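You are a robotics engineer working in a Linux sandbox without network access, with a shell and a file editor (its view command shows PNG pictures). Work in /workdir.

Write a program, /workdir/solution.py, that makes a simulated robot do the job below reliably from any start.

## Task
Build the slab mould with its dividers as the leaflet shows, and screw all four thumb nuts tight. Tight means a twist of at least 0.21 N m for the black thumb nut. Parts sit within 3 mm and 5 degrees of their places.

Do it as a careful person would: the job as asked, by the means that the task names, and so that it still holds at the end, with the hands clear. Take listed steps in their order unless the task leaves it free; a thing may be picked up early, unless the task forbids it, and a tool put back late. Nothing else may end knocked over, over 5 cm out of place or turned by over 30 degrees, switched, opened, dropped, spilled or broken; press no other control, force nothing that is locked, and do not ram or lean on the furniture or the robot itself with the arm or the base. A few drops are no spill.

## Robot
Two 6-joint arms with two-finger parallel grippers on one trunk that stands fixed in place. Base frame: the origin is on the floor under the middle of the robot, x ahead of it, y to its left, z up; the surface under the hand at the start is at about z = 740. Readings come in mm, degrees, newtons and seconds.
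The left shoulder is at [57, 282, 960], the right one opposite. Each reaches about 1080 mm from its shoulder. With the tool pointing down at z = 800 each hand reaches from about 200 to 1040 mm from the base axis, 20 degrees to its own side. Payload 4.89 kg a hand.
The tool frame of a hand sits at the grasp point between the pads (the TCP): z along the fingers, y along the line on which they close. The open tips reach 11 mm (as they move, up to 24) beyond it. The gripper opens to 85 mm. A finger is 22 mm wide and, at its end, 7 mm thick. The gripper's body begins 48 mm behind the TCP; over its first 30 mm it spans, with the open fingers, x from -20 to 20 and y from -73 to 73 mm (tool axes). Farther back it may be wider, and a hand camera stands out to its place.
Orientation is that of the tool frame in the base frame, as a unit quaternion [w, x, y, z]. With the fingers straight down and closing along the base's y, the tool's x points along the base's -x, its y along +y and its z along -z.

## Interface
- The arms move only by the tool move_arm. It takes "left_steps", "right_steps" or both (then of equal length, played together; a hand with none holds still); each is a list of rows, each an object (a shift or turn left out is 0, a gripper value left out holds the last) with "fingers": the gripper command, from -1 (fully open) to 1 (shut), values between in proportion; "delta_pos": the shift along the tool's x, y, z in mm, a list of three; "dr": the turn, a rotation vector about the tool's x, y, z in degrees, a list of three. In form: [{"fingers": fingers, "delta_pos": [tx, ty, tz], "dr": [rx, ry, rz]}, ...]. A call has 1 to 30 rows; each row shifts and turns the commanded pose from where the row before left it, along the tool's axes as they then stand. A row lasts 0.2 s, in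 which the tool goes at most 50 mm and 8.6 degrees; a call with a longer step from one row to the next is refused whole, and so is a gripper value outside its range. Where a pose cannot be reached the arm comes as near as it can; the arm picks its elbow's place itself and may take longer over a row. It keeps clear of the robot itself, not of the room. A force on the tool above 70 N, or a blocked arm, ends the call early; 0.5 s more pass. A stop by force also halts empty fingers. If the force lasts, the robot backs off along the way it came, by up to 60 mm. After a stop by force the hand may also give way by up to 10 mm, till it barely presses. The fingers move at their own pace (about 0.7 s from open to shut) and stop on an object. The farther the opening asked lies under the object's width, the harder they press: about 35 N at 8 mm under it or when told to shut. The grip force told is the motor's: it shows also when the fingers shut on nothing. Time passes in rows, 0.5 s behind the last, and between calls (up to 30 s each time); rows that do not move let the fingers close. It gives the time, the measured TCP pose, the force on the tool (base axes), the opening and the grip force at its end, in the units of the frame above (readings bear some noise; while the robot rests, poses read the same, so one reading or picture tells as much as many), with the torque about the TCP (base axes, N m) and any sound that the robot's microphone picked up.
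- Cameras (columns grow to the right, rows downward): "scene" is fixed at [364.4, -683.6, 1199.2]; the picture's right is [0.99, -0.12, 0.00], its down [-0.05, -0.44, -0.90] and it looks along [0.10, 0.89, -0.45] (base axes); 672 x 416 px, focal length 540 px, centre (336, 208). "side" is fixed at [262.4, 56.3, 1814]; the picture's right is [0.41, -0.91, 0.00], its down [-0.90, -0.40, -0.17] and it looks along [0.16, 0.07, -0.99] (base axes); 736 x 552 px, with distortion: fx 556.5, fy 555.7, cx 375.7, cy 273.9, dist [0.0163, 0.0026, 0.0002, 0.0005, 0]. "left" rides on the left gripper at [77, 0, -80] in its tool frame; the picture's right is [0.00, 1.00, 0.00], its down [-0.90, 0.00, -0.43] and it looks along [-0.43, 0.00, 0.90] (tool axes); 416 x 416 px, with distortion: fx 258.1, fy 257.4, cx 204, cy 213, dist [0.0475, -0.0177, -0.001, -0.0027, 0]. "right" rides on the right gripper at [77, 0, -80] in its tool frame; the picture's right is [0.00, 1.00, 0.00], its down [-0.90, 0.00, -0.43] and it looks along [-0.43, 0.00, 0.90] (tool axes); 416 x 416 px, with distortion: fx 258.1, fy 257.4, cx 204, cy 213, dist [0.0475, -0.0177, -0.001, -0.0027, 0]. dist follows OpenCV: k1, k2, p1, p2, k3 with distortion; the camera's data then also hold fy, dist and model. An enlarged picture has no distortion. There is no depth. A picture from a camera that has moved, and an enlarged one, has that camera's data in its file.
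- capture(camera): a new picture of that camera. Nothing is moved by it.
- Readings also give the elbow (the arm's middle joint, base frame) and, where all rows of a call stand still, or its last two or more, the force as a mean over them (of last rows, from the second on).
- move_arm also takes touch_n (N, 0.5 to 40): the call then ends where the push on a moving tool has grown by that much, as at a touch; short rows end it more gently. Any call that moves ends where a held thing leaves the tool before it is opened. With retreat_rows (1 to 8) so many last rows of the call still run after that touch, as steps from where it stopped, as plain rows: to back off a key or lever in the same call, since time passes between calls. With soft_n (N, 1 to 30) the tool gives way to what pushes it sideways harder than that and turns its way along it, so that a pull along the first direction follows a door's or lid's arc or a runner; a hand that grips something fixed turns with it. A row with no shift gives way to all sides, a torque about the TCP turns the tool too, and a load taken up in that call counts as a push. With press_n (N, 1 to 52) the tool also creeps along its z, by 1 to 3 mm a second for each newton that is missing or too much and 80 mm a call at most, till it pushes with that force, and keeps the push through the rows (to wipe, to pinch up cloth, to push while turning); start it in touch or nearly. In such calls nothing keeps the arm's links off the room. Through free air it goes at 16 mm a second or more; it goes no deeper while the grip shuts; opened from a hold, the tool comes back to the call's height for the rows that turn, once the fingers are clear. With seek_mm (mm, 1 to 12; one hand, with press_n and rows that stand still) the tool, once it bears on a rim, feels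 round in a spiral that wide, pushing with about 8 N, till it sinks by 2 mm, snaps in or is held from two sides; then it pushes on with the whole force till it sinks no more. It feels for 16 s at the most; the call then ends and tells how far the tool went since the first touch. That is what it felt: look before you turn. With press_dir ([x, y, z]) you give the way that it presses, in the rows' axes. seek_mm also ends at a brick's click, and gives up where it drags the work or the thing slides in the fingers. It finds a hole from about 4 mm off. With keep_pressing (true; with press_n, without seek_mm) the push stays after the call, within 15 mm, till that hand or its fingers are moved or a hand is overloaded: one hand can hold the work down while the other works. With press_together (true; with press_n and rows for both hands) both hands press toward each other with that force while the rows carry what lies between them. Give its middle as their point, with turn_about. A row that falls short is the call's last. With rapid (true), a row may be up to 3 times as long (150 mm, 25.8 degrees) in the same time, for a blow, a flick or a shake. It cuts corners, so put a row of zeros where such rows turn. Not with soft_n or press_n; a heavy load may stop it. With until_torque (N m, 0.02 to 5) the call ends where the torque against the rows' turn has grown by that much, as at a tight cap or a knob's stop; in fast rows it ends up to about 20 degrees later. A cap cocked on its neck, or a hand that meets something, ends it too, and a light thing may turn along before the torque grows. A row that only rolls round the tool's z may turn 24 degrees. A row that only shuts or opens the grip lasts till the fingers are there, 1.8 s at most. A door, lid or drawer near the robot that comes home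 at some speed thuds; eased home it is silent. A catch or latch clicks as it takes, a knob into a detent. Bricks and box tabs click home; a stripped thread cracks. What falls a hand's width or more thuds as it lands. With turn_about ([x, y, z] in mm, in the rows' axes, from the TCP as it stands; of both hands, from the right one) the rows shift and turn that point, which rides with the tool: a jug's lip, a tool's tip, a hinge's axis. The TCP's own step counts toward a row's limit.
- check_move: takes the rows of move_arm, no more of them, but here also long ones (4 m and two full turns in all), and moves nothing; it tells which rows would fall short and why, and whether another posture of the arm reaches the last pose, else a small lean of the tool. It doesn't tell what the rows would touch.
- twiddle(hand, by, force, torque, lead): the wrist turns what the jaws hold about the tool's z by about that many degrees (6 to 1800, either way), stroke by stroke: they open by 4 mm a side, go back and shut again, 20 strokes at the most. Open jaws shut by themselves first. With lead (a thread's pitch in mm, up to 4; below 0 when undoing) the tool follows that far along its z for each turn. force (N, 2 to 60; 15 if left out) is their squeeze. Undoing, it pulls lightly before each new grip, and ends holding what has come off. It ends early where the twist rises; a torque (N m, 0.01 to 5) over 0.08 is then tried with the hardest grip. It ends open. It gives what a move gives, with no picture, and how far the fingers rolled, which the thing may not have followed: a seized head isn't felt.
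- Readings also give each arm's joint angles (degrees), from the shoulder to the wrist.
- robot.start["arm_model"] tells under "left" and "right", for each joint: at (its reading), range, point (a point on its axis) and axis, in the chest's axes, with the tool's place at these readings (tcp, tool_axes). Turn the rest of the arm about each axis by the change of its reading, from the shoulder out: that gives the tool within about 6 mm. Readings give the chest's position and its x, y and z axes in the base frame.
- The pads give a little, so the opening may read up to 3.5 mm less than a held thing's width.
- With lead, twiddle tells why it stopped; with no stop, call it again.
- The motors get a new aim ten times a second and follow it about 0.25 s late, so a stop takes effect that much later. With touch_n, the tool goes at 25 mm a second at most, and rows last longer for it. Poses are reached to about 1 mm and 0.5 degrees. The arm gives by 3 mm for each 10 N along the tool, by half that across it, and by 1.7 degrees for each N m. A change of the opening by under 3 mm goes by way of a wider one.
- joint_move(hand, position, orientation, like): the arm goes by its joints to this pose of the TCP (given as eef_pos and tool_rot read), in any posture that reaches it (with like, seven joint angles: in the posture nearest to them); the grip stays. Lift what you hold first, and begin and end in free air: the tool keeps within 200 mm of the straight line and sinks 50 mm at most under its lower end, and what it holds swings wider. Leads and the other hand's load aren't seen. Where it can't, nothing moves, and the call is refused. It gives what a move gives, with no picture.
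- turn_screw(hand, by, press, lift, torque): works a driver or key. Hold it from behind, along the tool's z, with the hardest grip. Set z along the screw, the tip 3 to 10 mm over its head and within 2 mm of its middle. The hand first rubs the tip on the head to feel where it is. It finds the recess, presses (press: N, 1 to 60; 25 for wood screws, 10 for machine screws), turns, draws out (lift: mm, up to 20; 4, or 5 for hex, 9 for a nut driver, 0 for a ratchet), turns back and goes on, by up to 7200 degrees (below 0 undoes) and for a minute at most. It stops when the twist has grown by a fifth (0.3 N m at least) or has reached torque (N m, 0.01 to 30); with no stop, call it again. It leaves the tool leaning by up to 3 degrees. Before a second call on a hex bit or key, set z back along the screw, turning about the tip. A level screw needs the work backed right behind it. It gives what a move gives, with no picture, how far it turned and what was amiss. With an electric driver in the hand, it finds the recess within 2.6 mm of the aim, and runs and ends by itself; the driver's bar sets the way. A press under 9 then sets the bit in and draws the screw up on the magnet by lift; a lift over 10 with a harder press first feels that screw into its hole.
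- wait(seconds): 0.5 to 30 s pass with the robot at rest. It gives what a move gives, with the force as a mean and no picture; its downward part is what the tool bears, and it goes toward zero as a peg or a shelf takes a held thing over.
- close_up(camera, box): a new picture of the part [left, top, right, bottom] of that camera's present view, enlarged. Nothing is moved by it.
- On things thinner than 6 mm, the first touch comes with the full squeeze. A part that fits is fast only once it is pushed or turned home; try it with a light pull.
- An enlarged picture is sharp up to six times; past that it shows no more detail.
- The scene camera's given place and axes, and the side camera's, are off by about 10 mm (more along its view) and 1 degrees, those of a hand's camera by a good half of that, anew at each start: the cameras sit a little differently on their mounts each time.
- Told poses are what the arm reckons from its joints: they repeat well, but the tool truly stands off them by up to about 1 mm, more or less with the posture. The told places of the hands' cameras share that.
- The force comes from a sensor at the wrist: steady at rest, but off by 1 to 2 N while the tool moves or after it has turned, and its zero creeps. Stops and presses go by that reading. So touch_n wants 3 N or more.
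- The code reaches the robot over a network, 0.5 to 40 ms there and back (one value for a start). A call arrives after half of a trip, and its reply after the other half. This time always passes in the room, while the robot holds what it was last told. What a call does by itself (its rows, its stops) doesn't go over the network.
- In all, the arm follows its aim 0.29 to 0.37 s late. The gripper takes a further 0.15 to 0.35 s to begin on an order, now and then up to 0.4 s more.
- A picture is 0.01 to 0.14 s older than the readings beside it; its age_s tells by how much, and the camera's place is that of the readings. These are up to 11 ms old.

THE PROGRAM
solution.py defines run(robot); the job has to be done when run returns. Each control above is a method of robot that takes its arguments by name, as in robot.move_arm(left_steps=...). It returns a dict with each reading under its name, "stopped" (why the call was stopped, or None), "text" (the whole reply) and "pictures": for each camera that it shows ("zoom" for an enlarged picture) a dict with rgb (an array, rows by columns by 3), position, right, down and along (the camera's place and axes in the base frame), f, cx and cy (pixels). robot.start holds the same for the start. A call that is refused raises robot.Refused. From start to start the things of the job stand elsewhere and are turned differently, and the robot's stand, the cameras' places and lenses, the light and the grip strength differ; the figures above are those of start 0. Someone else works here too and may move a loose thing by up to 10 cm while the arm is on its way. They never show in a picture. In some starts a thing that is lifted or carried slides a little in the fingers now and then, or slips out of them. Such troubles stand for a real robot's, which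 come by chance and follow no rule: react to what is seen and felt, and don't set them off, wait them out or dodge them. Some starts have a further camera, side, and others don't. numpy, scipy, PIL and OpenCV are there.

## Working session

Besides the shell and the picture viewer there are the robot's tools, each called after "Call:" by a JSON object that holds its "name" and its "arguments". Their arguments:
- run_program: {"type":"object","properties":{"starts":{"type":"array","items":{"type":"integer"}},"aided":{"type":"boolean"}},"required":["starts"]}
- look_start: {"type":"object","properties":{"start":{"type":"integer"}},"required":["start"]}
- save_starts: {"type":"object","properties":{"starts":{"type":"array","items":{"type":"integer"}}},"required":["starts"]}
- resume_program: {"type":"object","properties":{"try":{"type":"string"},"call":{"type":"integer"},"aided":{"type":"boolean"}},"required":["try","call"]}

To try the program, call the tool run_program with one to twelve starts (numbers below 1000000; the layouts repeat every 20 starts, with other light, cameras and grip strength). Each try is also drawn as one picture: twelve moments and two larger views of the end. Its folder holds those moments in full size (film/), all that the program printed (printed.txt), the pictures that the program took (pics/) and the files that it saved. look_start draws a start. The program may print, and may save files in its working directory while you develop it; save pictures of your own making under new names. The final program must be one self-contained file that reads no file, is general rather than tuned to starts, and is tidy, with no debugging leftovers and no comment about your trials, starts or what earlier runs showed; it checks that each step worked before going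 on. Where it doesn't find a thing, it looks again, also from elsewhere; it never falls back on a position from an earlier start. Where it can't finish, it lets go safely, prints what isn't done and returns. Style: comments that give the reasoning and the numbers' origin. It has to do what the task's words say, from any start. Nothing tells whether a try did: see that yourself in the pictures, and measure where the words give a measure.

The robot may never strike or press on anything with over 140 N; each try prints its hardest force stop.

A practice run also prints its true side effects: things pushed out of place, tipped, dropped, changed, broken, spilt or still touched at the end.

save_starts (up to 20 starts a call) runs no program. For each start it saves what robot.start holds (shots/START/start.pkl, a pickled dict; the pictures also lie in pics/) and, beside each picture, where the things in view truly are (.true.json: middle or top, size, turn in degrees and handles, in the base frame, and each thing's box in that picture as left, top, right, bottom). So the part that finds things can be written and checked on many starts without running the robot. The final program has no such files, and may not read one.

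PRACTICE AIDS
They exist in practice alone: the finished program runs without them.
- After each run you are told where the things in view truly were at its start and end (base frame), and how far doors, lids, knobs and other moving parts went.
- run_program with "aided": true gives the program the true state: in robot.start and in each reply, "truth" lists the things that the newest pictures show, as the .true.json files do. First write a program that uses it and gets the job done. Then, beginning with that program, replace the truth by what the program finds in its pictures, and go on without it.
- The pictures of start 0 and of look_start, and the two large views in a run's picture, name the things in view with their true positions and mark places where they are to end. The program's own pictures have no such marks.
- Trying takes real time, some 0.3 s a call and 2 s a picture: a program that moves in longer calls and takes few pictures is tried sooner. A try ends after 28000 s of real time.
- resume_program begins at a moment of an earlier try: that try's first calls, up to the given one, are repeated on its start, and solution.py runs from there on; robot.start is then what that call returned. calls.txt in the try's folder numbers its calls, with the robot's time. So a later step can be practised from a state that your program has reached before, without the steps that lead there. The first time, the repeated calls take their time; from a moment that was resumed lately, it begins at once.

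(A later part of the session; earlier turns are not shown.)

View /workdir/view/m_scene_0.jpg

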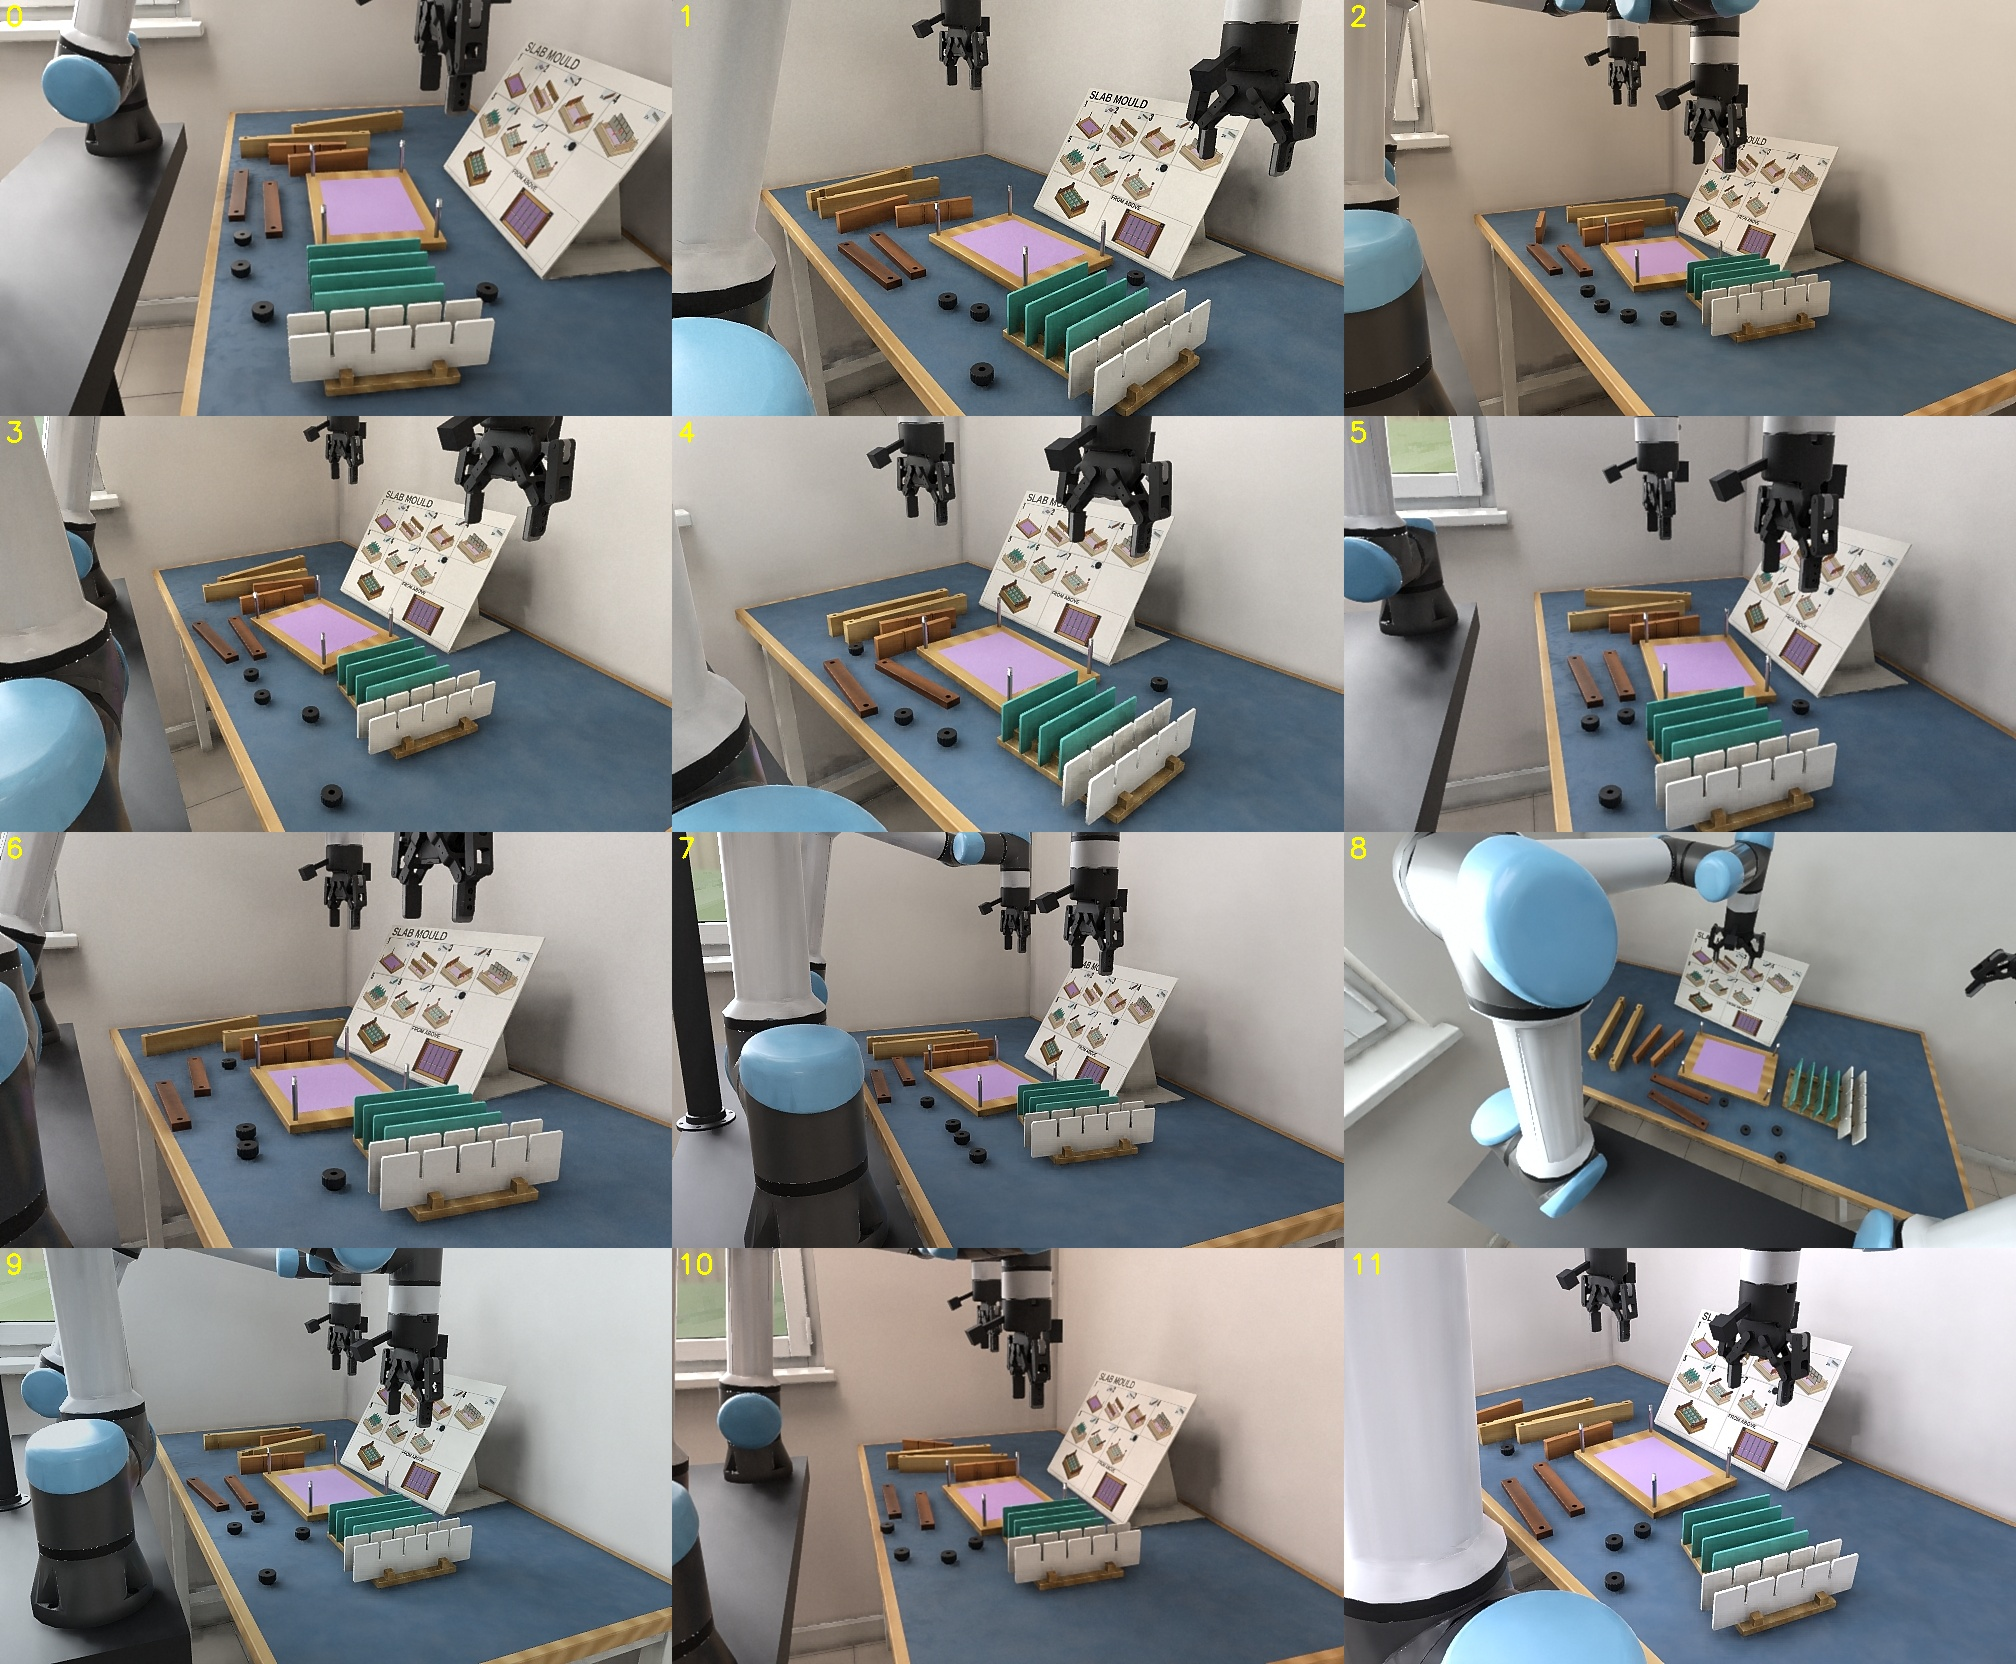

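View /workdir/view/m_side_0.jpg

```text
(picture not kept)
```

```bash
cd /workdir; cat > dev/explib.py <<'E'
import numpy as np, cv2, os, pickle, time
from scipy.spatial.transform import Rotation as Rot
def qR(q): return Rot.from_quat([q[1],q[2],q[3],q[0]]).as_matrix()
def Rz(d): return Rot.from_euler('z',d,degrees=True).as_matrix()
def Ry(d): return Rot.from_euler('y',d,degrees=True).as_matrix()
def Rx(d): return Rot.from_euler('x',d,degrees=True).as_matrix()
DOWN=np.diag([-1.,1,-1])
class Arm:
    def __init__(s,robot,side):
        s.r=robot; s.side=side; s.upd(robot.start)
    def upd(s,o):
        s.o=o; s.p=np.array(o[s.side+'_eef_pos'],float); s.R=qR(o[s.side+'_tool_rot'])
    def rows(s,p,R,step=40,ang=8,f=None):
        p=np.array(p,float)
        rv=Rot.from_matrix(s.R.T@R).as_rotvec()
        n=int(max(1,np.ceil(np.linalg.norm(p-s.p)/step),np.ceil(np.degrees(np.linalg.norm(rv))/ang)))
        rows=[];Rc=s.R
        for i in range(n):
            row={'delta_pos':(Rc.T@(p-s.p)/n).tolist(),'dr':np.degrees(rv/n).tolist()}
            if f is not None: row['fingers']=f
            rows.append(row); Rc=Rc@Rot.from_rotvec(rv/n).as_matrix()
        return rows
    def go(s,p,R=None,step=40,f=None,**kw):
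        rows=s.rows(p,s.R if R is None else R,step,f=f)
        while rows:
            o=s.r.move_arm(**{s.side+'_steps':rows[:30]},**kw); rows=rows[30:]; s.upd(o)
            if o['stopped']: print('stopped',o['stopped']); break
        return o
E
cat dev/explib.py > solution.py; cat >> solution.py <<'E'
def run(robot):
    print(os.getcwd(), os.listdir('.'), [m for m in dir(robot) if not m.startswith('_')])
    L=Arm(robot,'left'); R=Arm(robot,'right')
    t=time.time()
    o=L.go([600,500,1100],DOWN); print(o['text'],list(o['pictures']),time.time()-t)
    o=robot.close_up(camera='side',box=[345,0,625,200]); print(o['text'],{k:(v if k!='rgb' else v.shape) for k,v in o['pictures']['zoom'].items()},time.time()-t)
    # camera looking square on at the leaflet
    o=R.go([600,160,1000],Ry(-25)@DOWN); print(o['text'],time.time()-t)
    o=robot.capture(camera='right'); print(time.time()-t)
    o=R.go([640,260,980],Ry(-30)@DOWN)
    o=robot.capture(camera='right')
    for b in ([0,0,208,208],[208,0,416,208],[104,104,312,312],[104,0,312,208]):
        o=robot.close_up(camera='right',box=b); print({k:(v if k!='rgb' else v.shape) for k,v in o['pictures']['zoom'].items()},time.time()-t)
E
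```

```text
(no output)
```

Call:
{"name": "run_program", "arguments": {"starts": [0], "aided": true}}

```text
start 0: the program ran to its end; ended at 7 s after 10 calls; force stops 0; side effects: none; picture: runs/002_start0/film.png
truly, at the start (base frame, mm): mould base middle [525.0, 164.0, 782.0], turned -91.0 degrees; long mould wall middle [553.0, 572.0, 762.0], turned 15.0 degrees; short mould wall middle [438.0, 408.0, 762.0], turned -94.0 degrees; long divider middle [478.0, -209.0, 783.0], turned 0.0 degrees; dark batten middle [355.0, 190.0, 747.0], turned 1.0 degrees; long mould wall middle [437.0, 464.0, 762.0], turned 0.0 degrees; short mould wall middle [477.0, 352.0, 762.0], turned 96.0 degrees; long divider middle [478.0, -245.0, 783.0], turned 0.0 degrees; dark batten middle [295.0, 257.0, 747.0], turned 179.0 degrees; short divider middle [478.0, -65.0, 783.0], turned 0.0 degrees; short divider middle [478.0, -101.0, 783.0], turned 0.0 degrees; short divider middle [478.0, -137.0, 783.0], turned 0.0 degrees; short divider middle [478.0, -173.0, 783.0], turned 0.0 degrees; black thumb nut middle [640.0, -114.0, 749.0], turned -38.0 degrees; black thumb nut middle [306.0, 79.0, 749.0], turned -176.0 degrees; black thumb nut middle [337.0, -116.0, 749.0], turned -6.0 degrees
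truly, at the end (base frame, mm): mould base middle [525.0, 164.0, 782.0], turned -91.0 degrees; long mould wall middle [553.0, 572.0, 762.0], turned 15.0 degrees; short mould wall middle [438.0, 408.0, 762.0], turned -94.0 degrees; long divider middle [478.0, -209.0, 783.0], turned 0.0 degrees; dark batten middle [355.0, 190.0, 747.0], turned 1.0 degrees; long mould wall middle [437.0, 464.0, 762.0], turned 0.0 degrees; short mould wall middle [477.0, 352.0, 762.0], turned 96.0 degrees; long divider middle [478.0, -245.0, 783.0], turned 0.0 degrees; dark batten middle [295.0, 257.0, 747.0], turned 179.0 degrees; short divider middle [478.0, -65.0, 783.0], turned 0.0 degrees; short divider middle [478.0, -101.0, 783.0], turned 0.0 degrees; short divider middle [478.0, -137.0, 783.0], turned 0.0 degrees; short divider middle [478.0, -173.0, 783.0], turned 0.0 degrees; black thumb nut middle [640.0, -114.0, 749.0], turned -38.0 degrees; black thumb nut middle [306.0, 79.0, 749.0], turned -176.0 degrees; black thumb nut middle [337.0, -116.0, 749.0], turned -6.0 degrees
[13.4, 5.3, 0.0, 98.7, 104.0, 90.0, 13.4]
right_elbow: [96.9, -404.0, 1383.1]
left joints allow a turn about the tool's z of: [150.0, -190.0]
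chest position: [0.1, -0.0, 959.9]
chest axes: [[1.0, 0.0001, 0.0], [-0.0001, 1.0, 0.0], [0.0, 0.0, 1.0]] [] 2.210139513015747
2.64 times; it has an f, cx and cy of its own {'position': array([ 262.4,   56.3, 1814. ]), 'right': array([ 0.4053, -0.9142,  0.    ]), 'down': array([-0.9006, -0.3993, -0.1718]), 'along': array([ 0.157 ,  0.0696, -0.9851]), 'f': 1468.2, 'cx': 81.0, 'cy': 732.8, 'age_s': 0.099, 'rgb': (550, 736, 3)} 3.7039237022399902
time: 5.1
left_eef_pos: [599.3, 500.2, 1099.9]
left_tool_rot: [0.0, 0.0, 1.0, 0.0]
left_force: [0.3, 0.7, -0.5]
left_wrist_torque: [-0.11, 0.05, 0.0]
left_finger_gap: 85.3
left_grip_force: 0.1
left_joint angles: [-22.7, 5.2, 0.0, 90.8, 96.1, 89.9, -22.7]
left_elbow: [97.9, 428.1, 1383.0]
right_eef_pos: [600.3, 160.0, 1000.2]
right_tool_rot: [0.215, 0.001, 0.977, -0.001]
right_force: [0.0, -0.6, 1.0]
right_wrist_torque: [0.05, 0.03, 0.05]
right_finger_gap: 85.3
right_grip_force: 0.2
right_joint angles: [42.3, 35.5, 0.0, 72.0, 126.3, 106.5, 39.7]
right_elbow: [238.1, -249.0, 1306.0]
right joints allow a turn about the tool's z of: [130.0, -210.0]
chest position: [0.1, -0.0, 959.9]
chest axes: [[1.0, 0.0001, 0.0], [-0.0001, 1.0, 0.0], [0.0, 0.0, 1.0]] 5.946110725402832
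7.14476752281189
{'position': array([ 532.2,  260.2, 1010.7]), 'right': array([-0.0026,  1.    ,  0.0028]), 'down': array([ 5.664e-01, -8.000e-04,  8.242e-01]), 'along': array([ 0.8242,  0.0038, -0.5664]), 'f': 527.8, 'cx': 406.3, 'cy': 425.7, 'age_s': 0.102, 'rgb': (416, 416, 3)} 9.843641996383667
{'position': array([ 532.2,  260.2, 1010.7]), 'right': array([-0.0026,  1.    ,  0.0028]), 'down': array([ 5.664e-01, -8.000e-04,  8.242e-01]), 'along': array([ 0.8242,  0.0038, -0.5664]), 'f': 525.0, 'cx': -8.2, 'cy': 424.5, 'age_s': 0.102, 'rgb': (416, 416, 3)} 10.277292966842651
{'position': array([ 532.2,  260.1, 1010.7]), 'right': array([-0.0025,  1.    ,  0.0032]), 'down': array([ 0.5659, -0.0013,  0.8245]), 'along': array([ 0.8245,  0.004 , -0.5659]), 'f': 518.6, 'cx': 199.3, 'cy': 217.5, 'age_s': 0.122, 'rgb': (416, 416, 3)} 10.818653583526611
{'position': array([ 532.2,  260.1, 1010.7]), 'right': array([-0.0025,  1.    ,  0.0035]), 'down': array([ 0.5657, -0.0014,  0.8246]), 'along': array([ 0.8246,  0.0041, -0.5657]), 'f': 519.7, 'cx': 199.3, 'cy': 422.5, 'age_s': 0.099, 'rgb': (416, 416, 3)} 11.244692087173462
```

```bash
cd /workdir; ls -R runs/002_start0 | head -60; head -5 runs/002_start0/printed.txt; cat runs/002_start0/calls.txt
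```

```text
runs/002_start0:
calls.txt
film
film.png
pics
printed.txt
solution.py

runs/002_start0/film:
00_0s.png
01_0s.png
02_0s.png
03_5s.png
04_5s.png
05_5s.png
06_5s.png
07_5s.png
08_5s.png
09_7s.png
10_7s.png
11_7s.png

runs/002_start0/pics:
000_left.json
000_left.png
000_right.json
000_right.png
000_scene.json
000_scene.png
000_side.json
000_side.png
002_zoom.json
002_zoom.png
005_right.json
005_right.png
007_right.json
007_right.png
008_zoom.json
008_zoom.png
009_zoom.json
009_zoom.png
010_zoom.json
010_zoom.png
011_zoom.json
011_zoom.png
/workdir/runs/002_start0 ['.link', 'solution.py', 'printed.txt', 'pics'] ['Refused', 'start']
time: 2.5
left_eef_pos: [599.1, 500.4, 1100.1]
left_tool_rot: [0.002, 0.001, 1.0, -0.002]
left_force: [-0.5, 0.0, -0.4]
1 2.5 s move_arm
2 2.5 s close_up
3 5.1 s move_arm
4 5.1 s capture
5 6.5 s move_arm
6 6.5 s capture
7 6.5 s close_up
8 6.5 s close_up
9 6.5 s close_up
10 6.5 s close_up
```

```bash
cd /workdir; cat > dev/tile.py <<'E'
import sys,cv2,numpy as np
out=sys.argv[1]; cols=int(sys.argv[2]); size=int(sys.argv[3])
ims=[]
for f in sys.argv[4:]:
    im=cv2.imread(f); s=size/max(im.shape[:2]); im=cv2.resize(im,None,fx=s,fy=s,interpolation=cv2.INTER_CUBIC if s>1 else cv2.INTER_AREA)
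    cv2.putText(im,f.split('/')[-1][:-4],(3,14),0,0.45,(0,255,255),1)
    ims.append(im)
H=max(i.shape[0] for i in ims);W=max(i.shape[1] for i in ims)
ims=[cv2.copyMakeBorder(i,0,H-i.shape[0],0,W-i.shape[1],0) for i in ims]
while len(ims)%cols: ims.append(np.zeros_like(ims[0]))
cv2.imwrite(out,np.vstack([np.hstack(ims[i:i+cols]) for i in range(0,len(ims),cols)]))
E
P=runs/002_start0/pics; python3 dev/tile.py view/a.png 3 500 $P/002_zoom.png $P/007_right.png $P/008_zoom.png $P/009_zoom.png $P/010_zoom.png $P/011_zoom.png
```

```text
(no output)
```

View /workdir/view/a.png

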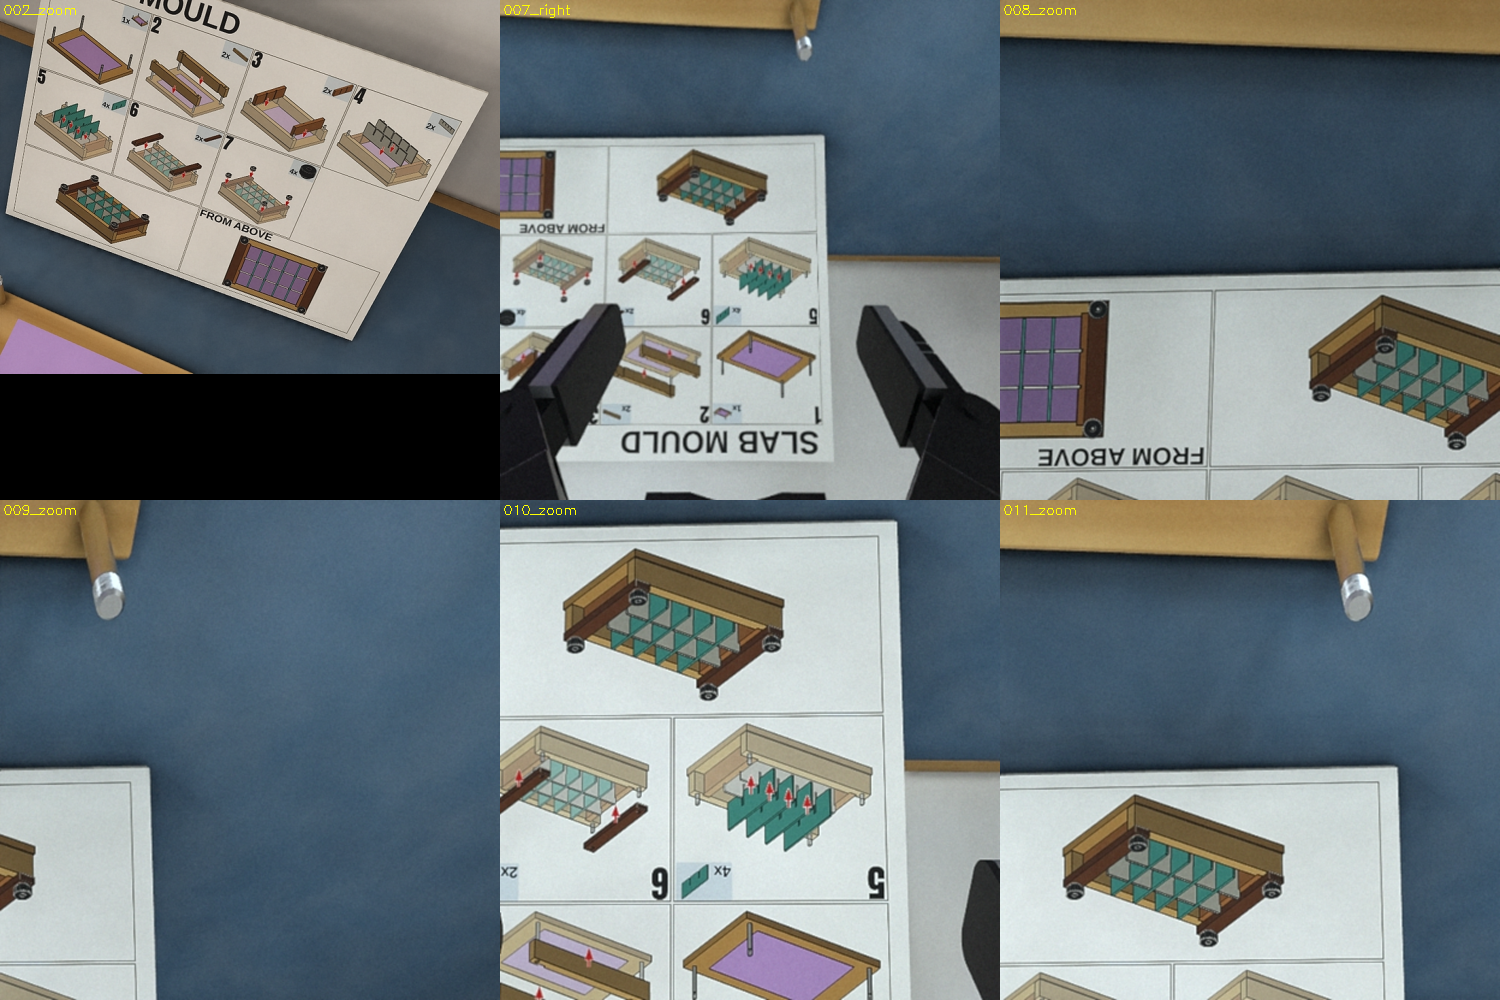

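```bash
cd /workdir; cat >> dev/explib.py <<'E'
CAMP=np.array([77.,0,-80]); CAMA=np.array([-0.43,0,0.903])
def proj(c,P):
    d=np.atleast_2d(P)-c['position']; x=d@c['right']/(d@c['along']); y=d@c['down']/(d@c['along'])
    if 'dist' in c:
        k1,k2,p1,p2,k3=c['dist']; r=x*x+y*y; g=1+k1*r+k2*r*r
        x,y=x*g+2*p1*x*y+p2*(r+2*x*x),y*g+p1*(r+2*y*y)+2*p2*x*y
    return np.stack([c['cx']+c['f']*x,c['cy']+c.get('fy',c['f'])*y],-1)
def camof(arm):
    c=dict(arm.r.start['pictures'][arm.side]); R=arm.R
    c.update(position=arm.p+R@CAMP,right=R@[0,1,0],down=R@[-0.903,0,-0.43],along=R@CAMA); return c
def zoom(arm,P,half):
    c=camof(arm); u=proj(c,P)[0]; h=max(20,half*c['f']/np.linalg.norm(np.array(P)-c['position']))
    b=[int(max(0,u[0]-h)),int(max(0,u[1]-h)),int(min(416,u[0]+h)),int(min(416,u[1]+h))]
    return arm.r.close_up(camera=arm.side,box=b)['pictures']['zoom']
def camto(arm,C,R): return arm.go(np.array(C)-R@CAMP,R)
E
cat dev/explib.py > solution.py; cat >> solution.py <<'E'
def run(robot):
    L=Arm(robot,'left'); R=Arm(robot,'right')
    o=L.go([600,500,1100],DOWN)
    o=R.go([600,100,1020],Ry(-25)@DOWN)
    o=R.go([690,140,990],Ry(-50)@DOWN)
    robot.capture(camera='right')
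    for y in (0,90,180):
        for x in (30,120,210,300):
            robot.close_up(camera='right',box=[x,y,x+100,y+100])
    R.go([500,-200,1020],DOWN)
    # parts
    L.go([640,520,900],DOWN)
    robot.capture(camera='left')
    for P in ([680,606,785],[570,464,785],[450,408,785],[477,352,785]):
        zoom(L,P,35)
    L.go([520,300,900],Rx(30)@DOWN)
    robot.capture(camera='left')
    for P in ([565,464,770],[310,464,770],[450,408,770],[477,352,770]):
        zoom(L,P,45)
    L.go([420,180,900],DOWN)
    robot.capture(camera='left')
    for P in ([355,278,754],[306,79,758],[440,300,800],[437,30,800]):
        zoom(L,P,30)
    R.go([560,-150,900],DOWN)
    robot.capture(camera='right')
    for P in ([530,-137,790],[560,-209,800],[640,-114,750]):
        zoom(R,P,45)
E
```

```text
(no output)
```

Call:
{"name": "run_program", "arguments": {"starts": [0]}}

```text
start 0: the program crashed; ended at 10 s after 22 calls; force stops 0; side effects: none; picture: runs/003_start0/film.png
truly, at the start (base frame, mm): mould base middle [525.0, 164.0, 782.0], turned -91.0 degrees; long mould wall middle [553.0, 572.0, 762.0], turned 15.0 degrees; short mould wall middle [438.0, 408.0, 762.0], turned -94.0 degrees; long divider middle [478.0, -209.0, 783.0], turned 0.0 degrees; dark batten middle [355.0, 190.0, 747.0], turned 1.0 degrees; long mould wall middle [437.0, 464.0, 762.0], turned 0.0 degrees; short mould wall middle [477.0, 352.0, 762.0], turned 96.0 degrees; long divider middle [478.0, -245.0, 783.0], turned 0.0 degrees; dark batten middle [295.0, 257.0, 747.0], turned 179.0 degrees; short divider middle [478.0, -65.0, 783.0], turned 0.0 degrees; short divider middle [478.0, -101.0, 783.0], turned 0.0 degrees; short divider middle [478.0, -137.0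, 783.0], turned 0.0 degrees; short divider middle [478.0, -173.0, 783.0], turned 0.0 degrees; black thumb nut middle [640.0, -114.0, 749.0], turned -38.0 degrees; black thumb nut middle [306.0, 79.0, 749.0], turned -176.0 degrees; black thumb nut middle [337.0, -116.0, 749.0], turned -6.0 degrees
truly, at the end (base frame, mm): mould base middle [525.0, 164.0, 782.0], turned -91.0 degrees; long mould wall middle [553.0, 572.0, 762.0], turned 15.0 degrees; short mould wall middle [438.0, 408.0, 762.0], turned -94.0 degrees; long divider middle [478.0, -209.0, 783.0], turned 0.0 degrees; dark batten middle [355.0, 190.0, 747.0], turned 1.0 degrees; long mould wall middle [437.0, 464.0, 762.0], turned 0.0 degrees; short mould wall middle [477.0, 352.0, 762.0], turned 96.0 degrees; long divider middle [478.0, -245.0, 783.0], turned 0.0 degrees; dark batten middle [295.0, 257.0, 747.0], turned 179.0 degrees; short divider middle [478.0, -65.0, 783.0], turned 0.0 degrees; short divider middle [478.0, -101.0, 783.0], turned 0.0 degrees; short divider middle [478.0, -137.0, 783.0], turned 0.0 degrees; short divider middle [478.0, -173.0, 783.0], turned 0.0 degrees; black thumb nut middle [640.0, -114.0, 749.0], turned -38.0 degrees; black thumb nut middle [306.0, 79.0, 749.0], turned -176.0 degrees; black thumb nut middle [337.0, -116.0, 749.0], turned -6.0 degrees
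Traceback (most recent call last):
  File "solution.py", line 58, in run
    zoom(L,P,35)
    ~~~~^^^^^^^^
  File "solution.py", line 42, in zoom
    return arm.r.close_up(camera=arm.side,box=b)['pictures']['zoom']
           ~~~~~~~~~~~~~~^^^^^^^^^^^^^^^^^^^^^^^
Refused: -121 is not a number from 0 to 416
```

```bash
cd /workdir; P=runs/003_start0/pics; ls $P | grep png | tr '\n' ' '; python3 - <<'E'
import cv2,glob,numpy as np
fs=sorted(glob.glob('/workdir/runs/003_start0/pics/*zoom.png'))[:12]
ims=[cv2.imread(f) for f in fs]
ims=[cv2.resize(i,(416,416)) for i in ims]
M=np.vstack([np.hstack(ims[i:i+4]) for i in (0,4,8)])[::-1,::-1]
cv2.imwrite('/workdir/view/a.png',M)
E
```

```text
000_left.png 000_right.png 000_scene.png 000_side.png 005_right.png 006_zoom.png 007_zoom.png 008_zoom.png 009_zoom.png 010_zoom.png 011_zoom.png 012_zoom.png 013_zoom.png 014_zoom.png 015_zoom.png 016_zoom.png 017_zoom.png 020_left.png 021_zoom.png 022_zoom.png 
```

View /workdir/view/a.png

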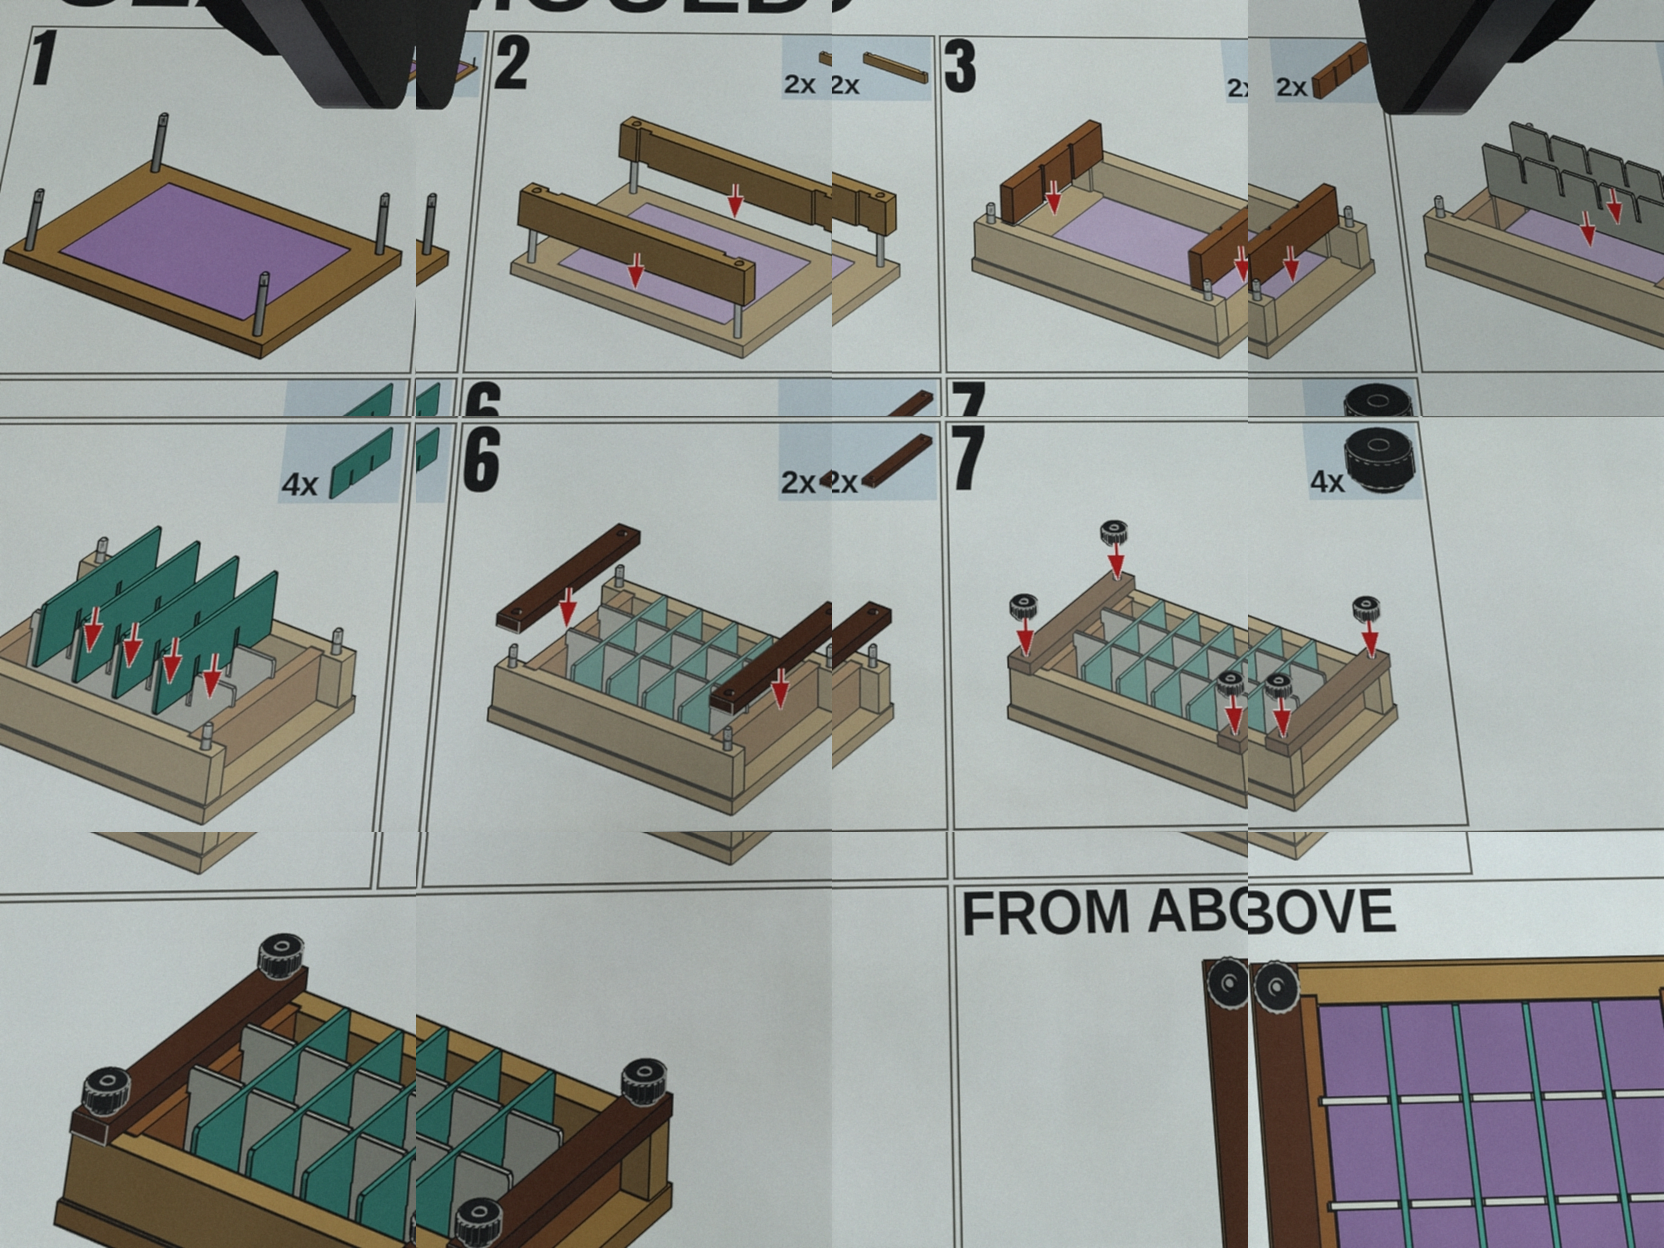

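```bash
cd /workdir; cat >> dev/explib.py <<'E'
def above(arm,P,h,yaw=0,tilt=25.5,f=None):
    """camera at distance h from P, looking at it; tilt 25.5 = straight down"""
    R=Rz(yaw)@Ry(tilt)@DOWN
    C=np.array(P)-R@CAMA*h
    return arm.go(C-R@CAMP,R,f=f)
E
cat dev/explib.py > solution.py; cat >> solution.py <<'E'
import json
def run(robot):
    L=Arm(robot,'left'); R=Arm(robot,'right')
    log=[]
    def shot(arm,P,h,half,yaw=0,tilt=25.5):
        arm.go(arm.p*[1,1,0]+[0,0,max(arm.p[2],900)])
        above(arm,P,h,yaw,tilt)
        z=zoom(arm,P,half); log.append((P,z))
    for P in ([680,606,785],[565,464,785],[310,464,785],[465,406,785],[477,352,785]):
        shot(L,P,170,30 if P[1]>450 else 45)
    shot(L,[355,278,754],170,30)
    shot(L,[306,79,758],170,25)
    shot(L,[440,300,824],150,25)
    shot(L,[525,164,754],330,170)
    shot(L,[440,300,790],200,50,yaw=0,tilt=-30)
    shot(L,[337,-116,749],250,25,yaw=0,tilt=-30) if 0 else None
    L.go([500,500,1000],DOWN)
    shot(R,[478,-155,790],300,140)
    shot(R,[530,-137,814],170,45)
    shot(R,[560,-209,814],170,45)
    shot(R,[478,-245,783],270,125,yaw=90,tilt=-25)
    shot(R,[545,-245,795],270,45,yaw=90,tilt=-25)
    shot(R,[337,-116,749],250,22,yaw=90,tilt=-35)
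    pickle.dump(log,open('log.pkl','wb'))
E
```

```text
(no output)
```

Call:
{"name": "run_program", "arguments": {"starts": [0], "aided": true}}

```text
start 0: the program ran to its end; ended at 46 s after 49 calls; force stops 0; side effects: none; picture: runs/004_start0/film.png
truly, at the start (base frame, mm): mould base middle [525.0, 164.0, 782.0], turned -91.0 degrees; long mould wall middle [553.0, 572.0, 762.0], turned 15.0 degrees; short mould wall middle [438.0, 408.0, 762.0], turned -94.0 degrees; long divider middle [478.0, -209.0, 783.0], turned 0.0 degrees; dark batten middle [355.0, 190.0, 747.0], turned 1.0 degrees; long mould wall middle [437.0, 464.0, 762.0], turned 0.0 degrees; short mould wall middle [477.0, 352.0, 762.0], turned 96.0 degrees; long divider middle [478.0, -245.0, 783.0], turned 0.0 degrees; dark batten middle [295.0, 257.0, 747.0], turned 179.0 degrees; short divider middle [478.0, -65.0, 783.0], turned 0.0 degrees; short divider middle [478.0, -101.0, 783.0], turned 0.0 degrees; short divider middle [478.0, -137.0, 783.0], turned 0.0 degrees; short divider middle [478.0, -173.0, 783.0], turned 0.0 degrees; black thumb nut middle [640.0, -114.0, 749.0], turned -38.0 degrees; black thumb nut middle [306.0, 79.0, 749.0], turned -176.0 degrees; black thumb nut middle [337.0, -116.0, 749.0], turned -6.0 degrees
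truly, at the end (base frame, mm): mould base middle [525.0, 164.0, 782.0], turned -91.0 degrees; long mould wall middle [553.0, 572.0, 762.0], turned 15.0 degrees; short mould wall middle [438.0, 408.0, 762.0], turned -94.0 degrees; long divider middle [478.0, -209.0, 783.0], turned 0.0 degrees; dark batten middle [355.0, 190.0, 747.0], turned 1.0 degrees; long mould wall middle [437.0, 464.0, 762.0], turned 0.0 degrees; short mould wall middle [477.0, 352.0, 762.0], turned 96.0 degrees; long divider middle [478.0, -245.0, 783.0], turned 0.0 degrees; dark batten middle [295.0, 257.0, 747.0], turned 179.0 degrees; short divider middle [478.0, -65.0, 783.0], turned 0.0 degrees; short divider middle [478.0, -101.0, 783.0], turned 0.0 degrees; short divider middle [478.0, -137.0, 783.0], turned 0.0 degrees; short divider middle [478.0, -173.0, 783.0], turned 0.0 degrees; black thumb nut middle [640.0, -114.0, 749.0], turned -38.0 degrees; black thumb nut middle [306.0, 79.0, 749.0], turned -176.0 degrees; black thumb nut middle [337.0, -116.0, 749.0], turned -6.0 degrees
```

```bash
cd /workdir; P=runs/004_start0/pics; python3 dev/tile.py view/a.png 4 416 $P/*zoom.png
```

```text
(no output)
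```

View /workdir/view/a.png

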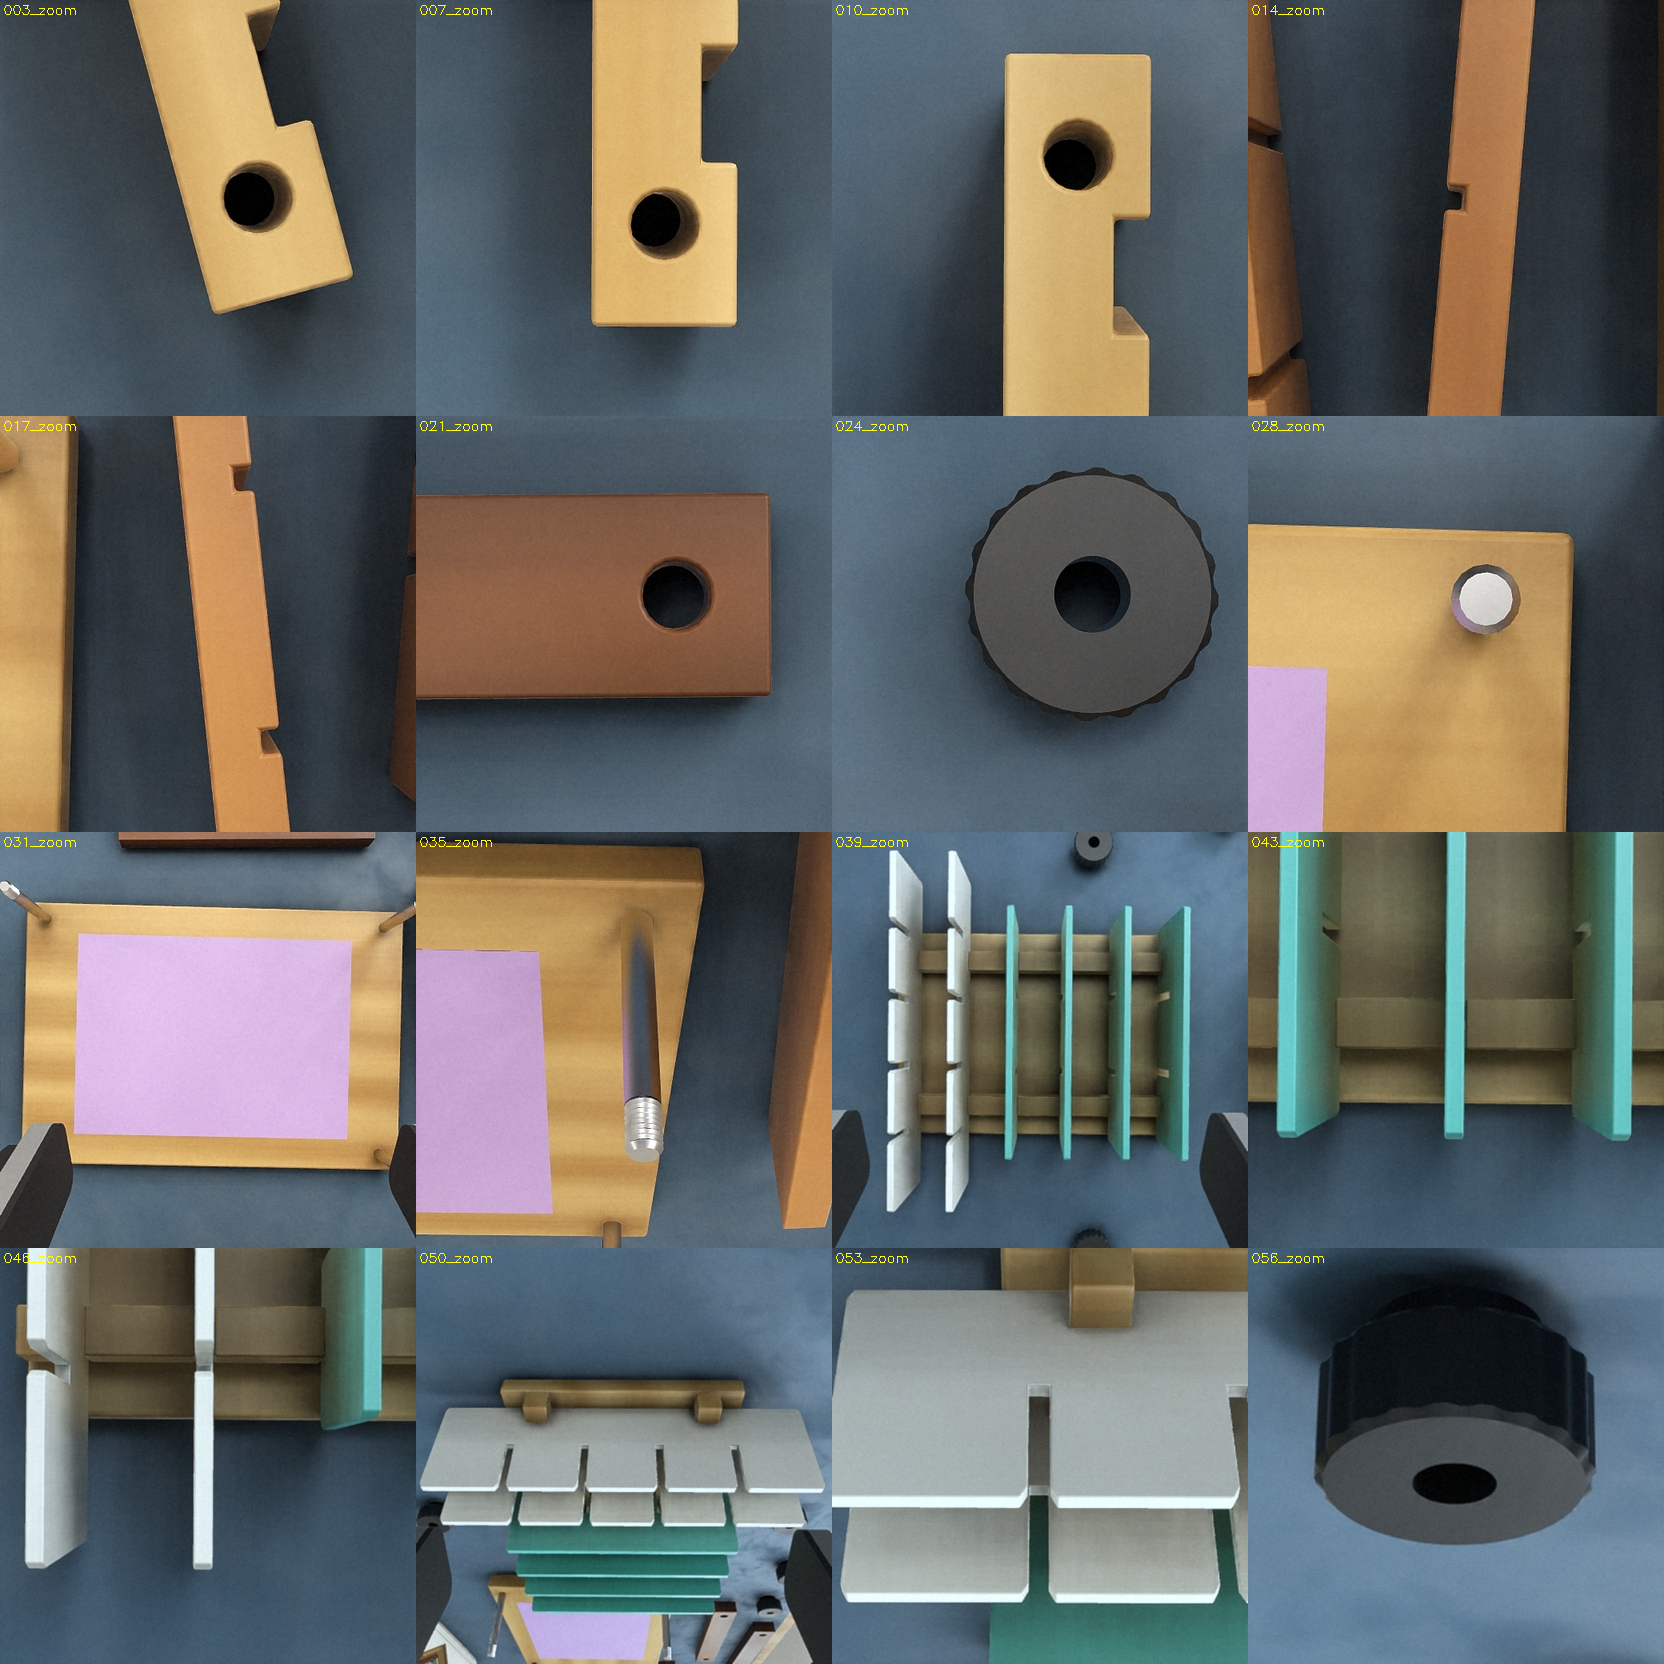

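```bash
cd /workdir; cat dev/explib.py > solution.py; cat >> solution.py <<'E'
def run(robot):
    L=Arm(robot,'left'); R=Arm(robot,'right')
    def show(tag,a):
        o=a.o; print(tag,o['time'],o[a.side+'_eef_pos'],o[a.side+'_tool_rot'],o[a.side+'_force'],o[a.side+'_wrist_torque'],o[a.side+'_finger_gap'])
    L.go([520,200,900],DOWN); show('go',L)
    for i in range(3):
        L.upd(robot.wait(seconds=0.5)); show('wait',L)
    for d in (0.1,0.1,0.2,0.2,-0.2,-0.2,0.5,-0.5,0,0):
        L.upd(robot.move_arm(left_steps=[{'delta_pos':[d,d,0]}])); show('d%.1f'%d,L)
    for i in range(3):
        L.go([520,200,900],DOWN); show('corr',L)
    L.go([520,100,900],Rz(90)@DOWN); show('go',L)
    L.upd(robot.wait(seconds=0.5)); show('wait',L)
    L.upd(robot.wait(seconds=0.5)); show('wait',L)
    for i in range(2):
        L.go([520,100,900],Rz(90)@DOWN); show('corr',L)
    L.go([520,100,860],Rz(90)@DOWN,step=5); show('down',L)
    L.upd(robot.wait(seconds=0.5)); show('wait',L)
    for f in (-0.5,0,0.5,0.7,0.8,0.9,1,-1):
        L.upd(robot.move_arm(left_steps=[{'fingers':f}])); show('f%.1f'%f,L)
        z=robot.close_up(camera='left',box=[0,0,416,416])['pictures']['zoom']
    print({k:v for k,v in z.items() if k!='rgb'})
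    log=[]
    C=np.array([525,164,754.])
    cs=[C+Rz(-91)@[a*109,b*79,0] for a in(-1,1) for b in(-1,1)]
    for arm,other,park in ((L,R,[450,-450,1000]),(R,L,[450,550,1000])):
        other.go(park,DOWN)
        for yaw,tilt,h,off in ((0,25,260,[0,0]),(0,0,260,[0,0]),(0,25,330,[40,60]),(0,25,330,[-40,-60]),(90,0,280,[0,30]),(90,25,280,[0,0]),(0,10,260,[0,0]),(-90,0,280,[0,-30]),(-90,25,280,[0,0]),(-45,10,280,[0,0]),(45,10,280,[0,0])):
            Rt=Rz(yaw)@Ry(tilt)@DOWN
            P=C+[off[0],off[1],0]+Rz(yaw)@[25,0,0]
            cam=P-Rt@CAMA*h
            arm.go(cam-Rt@CAMP,Rt)
            arm.upd(robot.wait(seconds=0.5)); show('view',arm)
            z=robot.close_up(camera=arm.side,box=[0,0,416,416])['pictures']['zoom']
            zs=[]
            for c in cs:
                u=proj(z,c)[0]
                if 20<u[0]<396 and 20<u[1]<396: zs.append(zoom(arm,c,30))
            log.append(dict(side=arm.side,o={k:v for k,v in arm.o.items() if k not in('pictures','truth')},full=z,zs=zs))
        arm.go([500,arm.p[1],1000],DOWN)
    pickle.dump(log,open('log.pkl','wb'))
E
```

```text
(no output)
```

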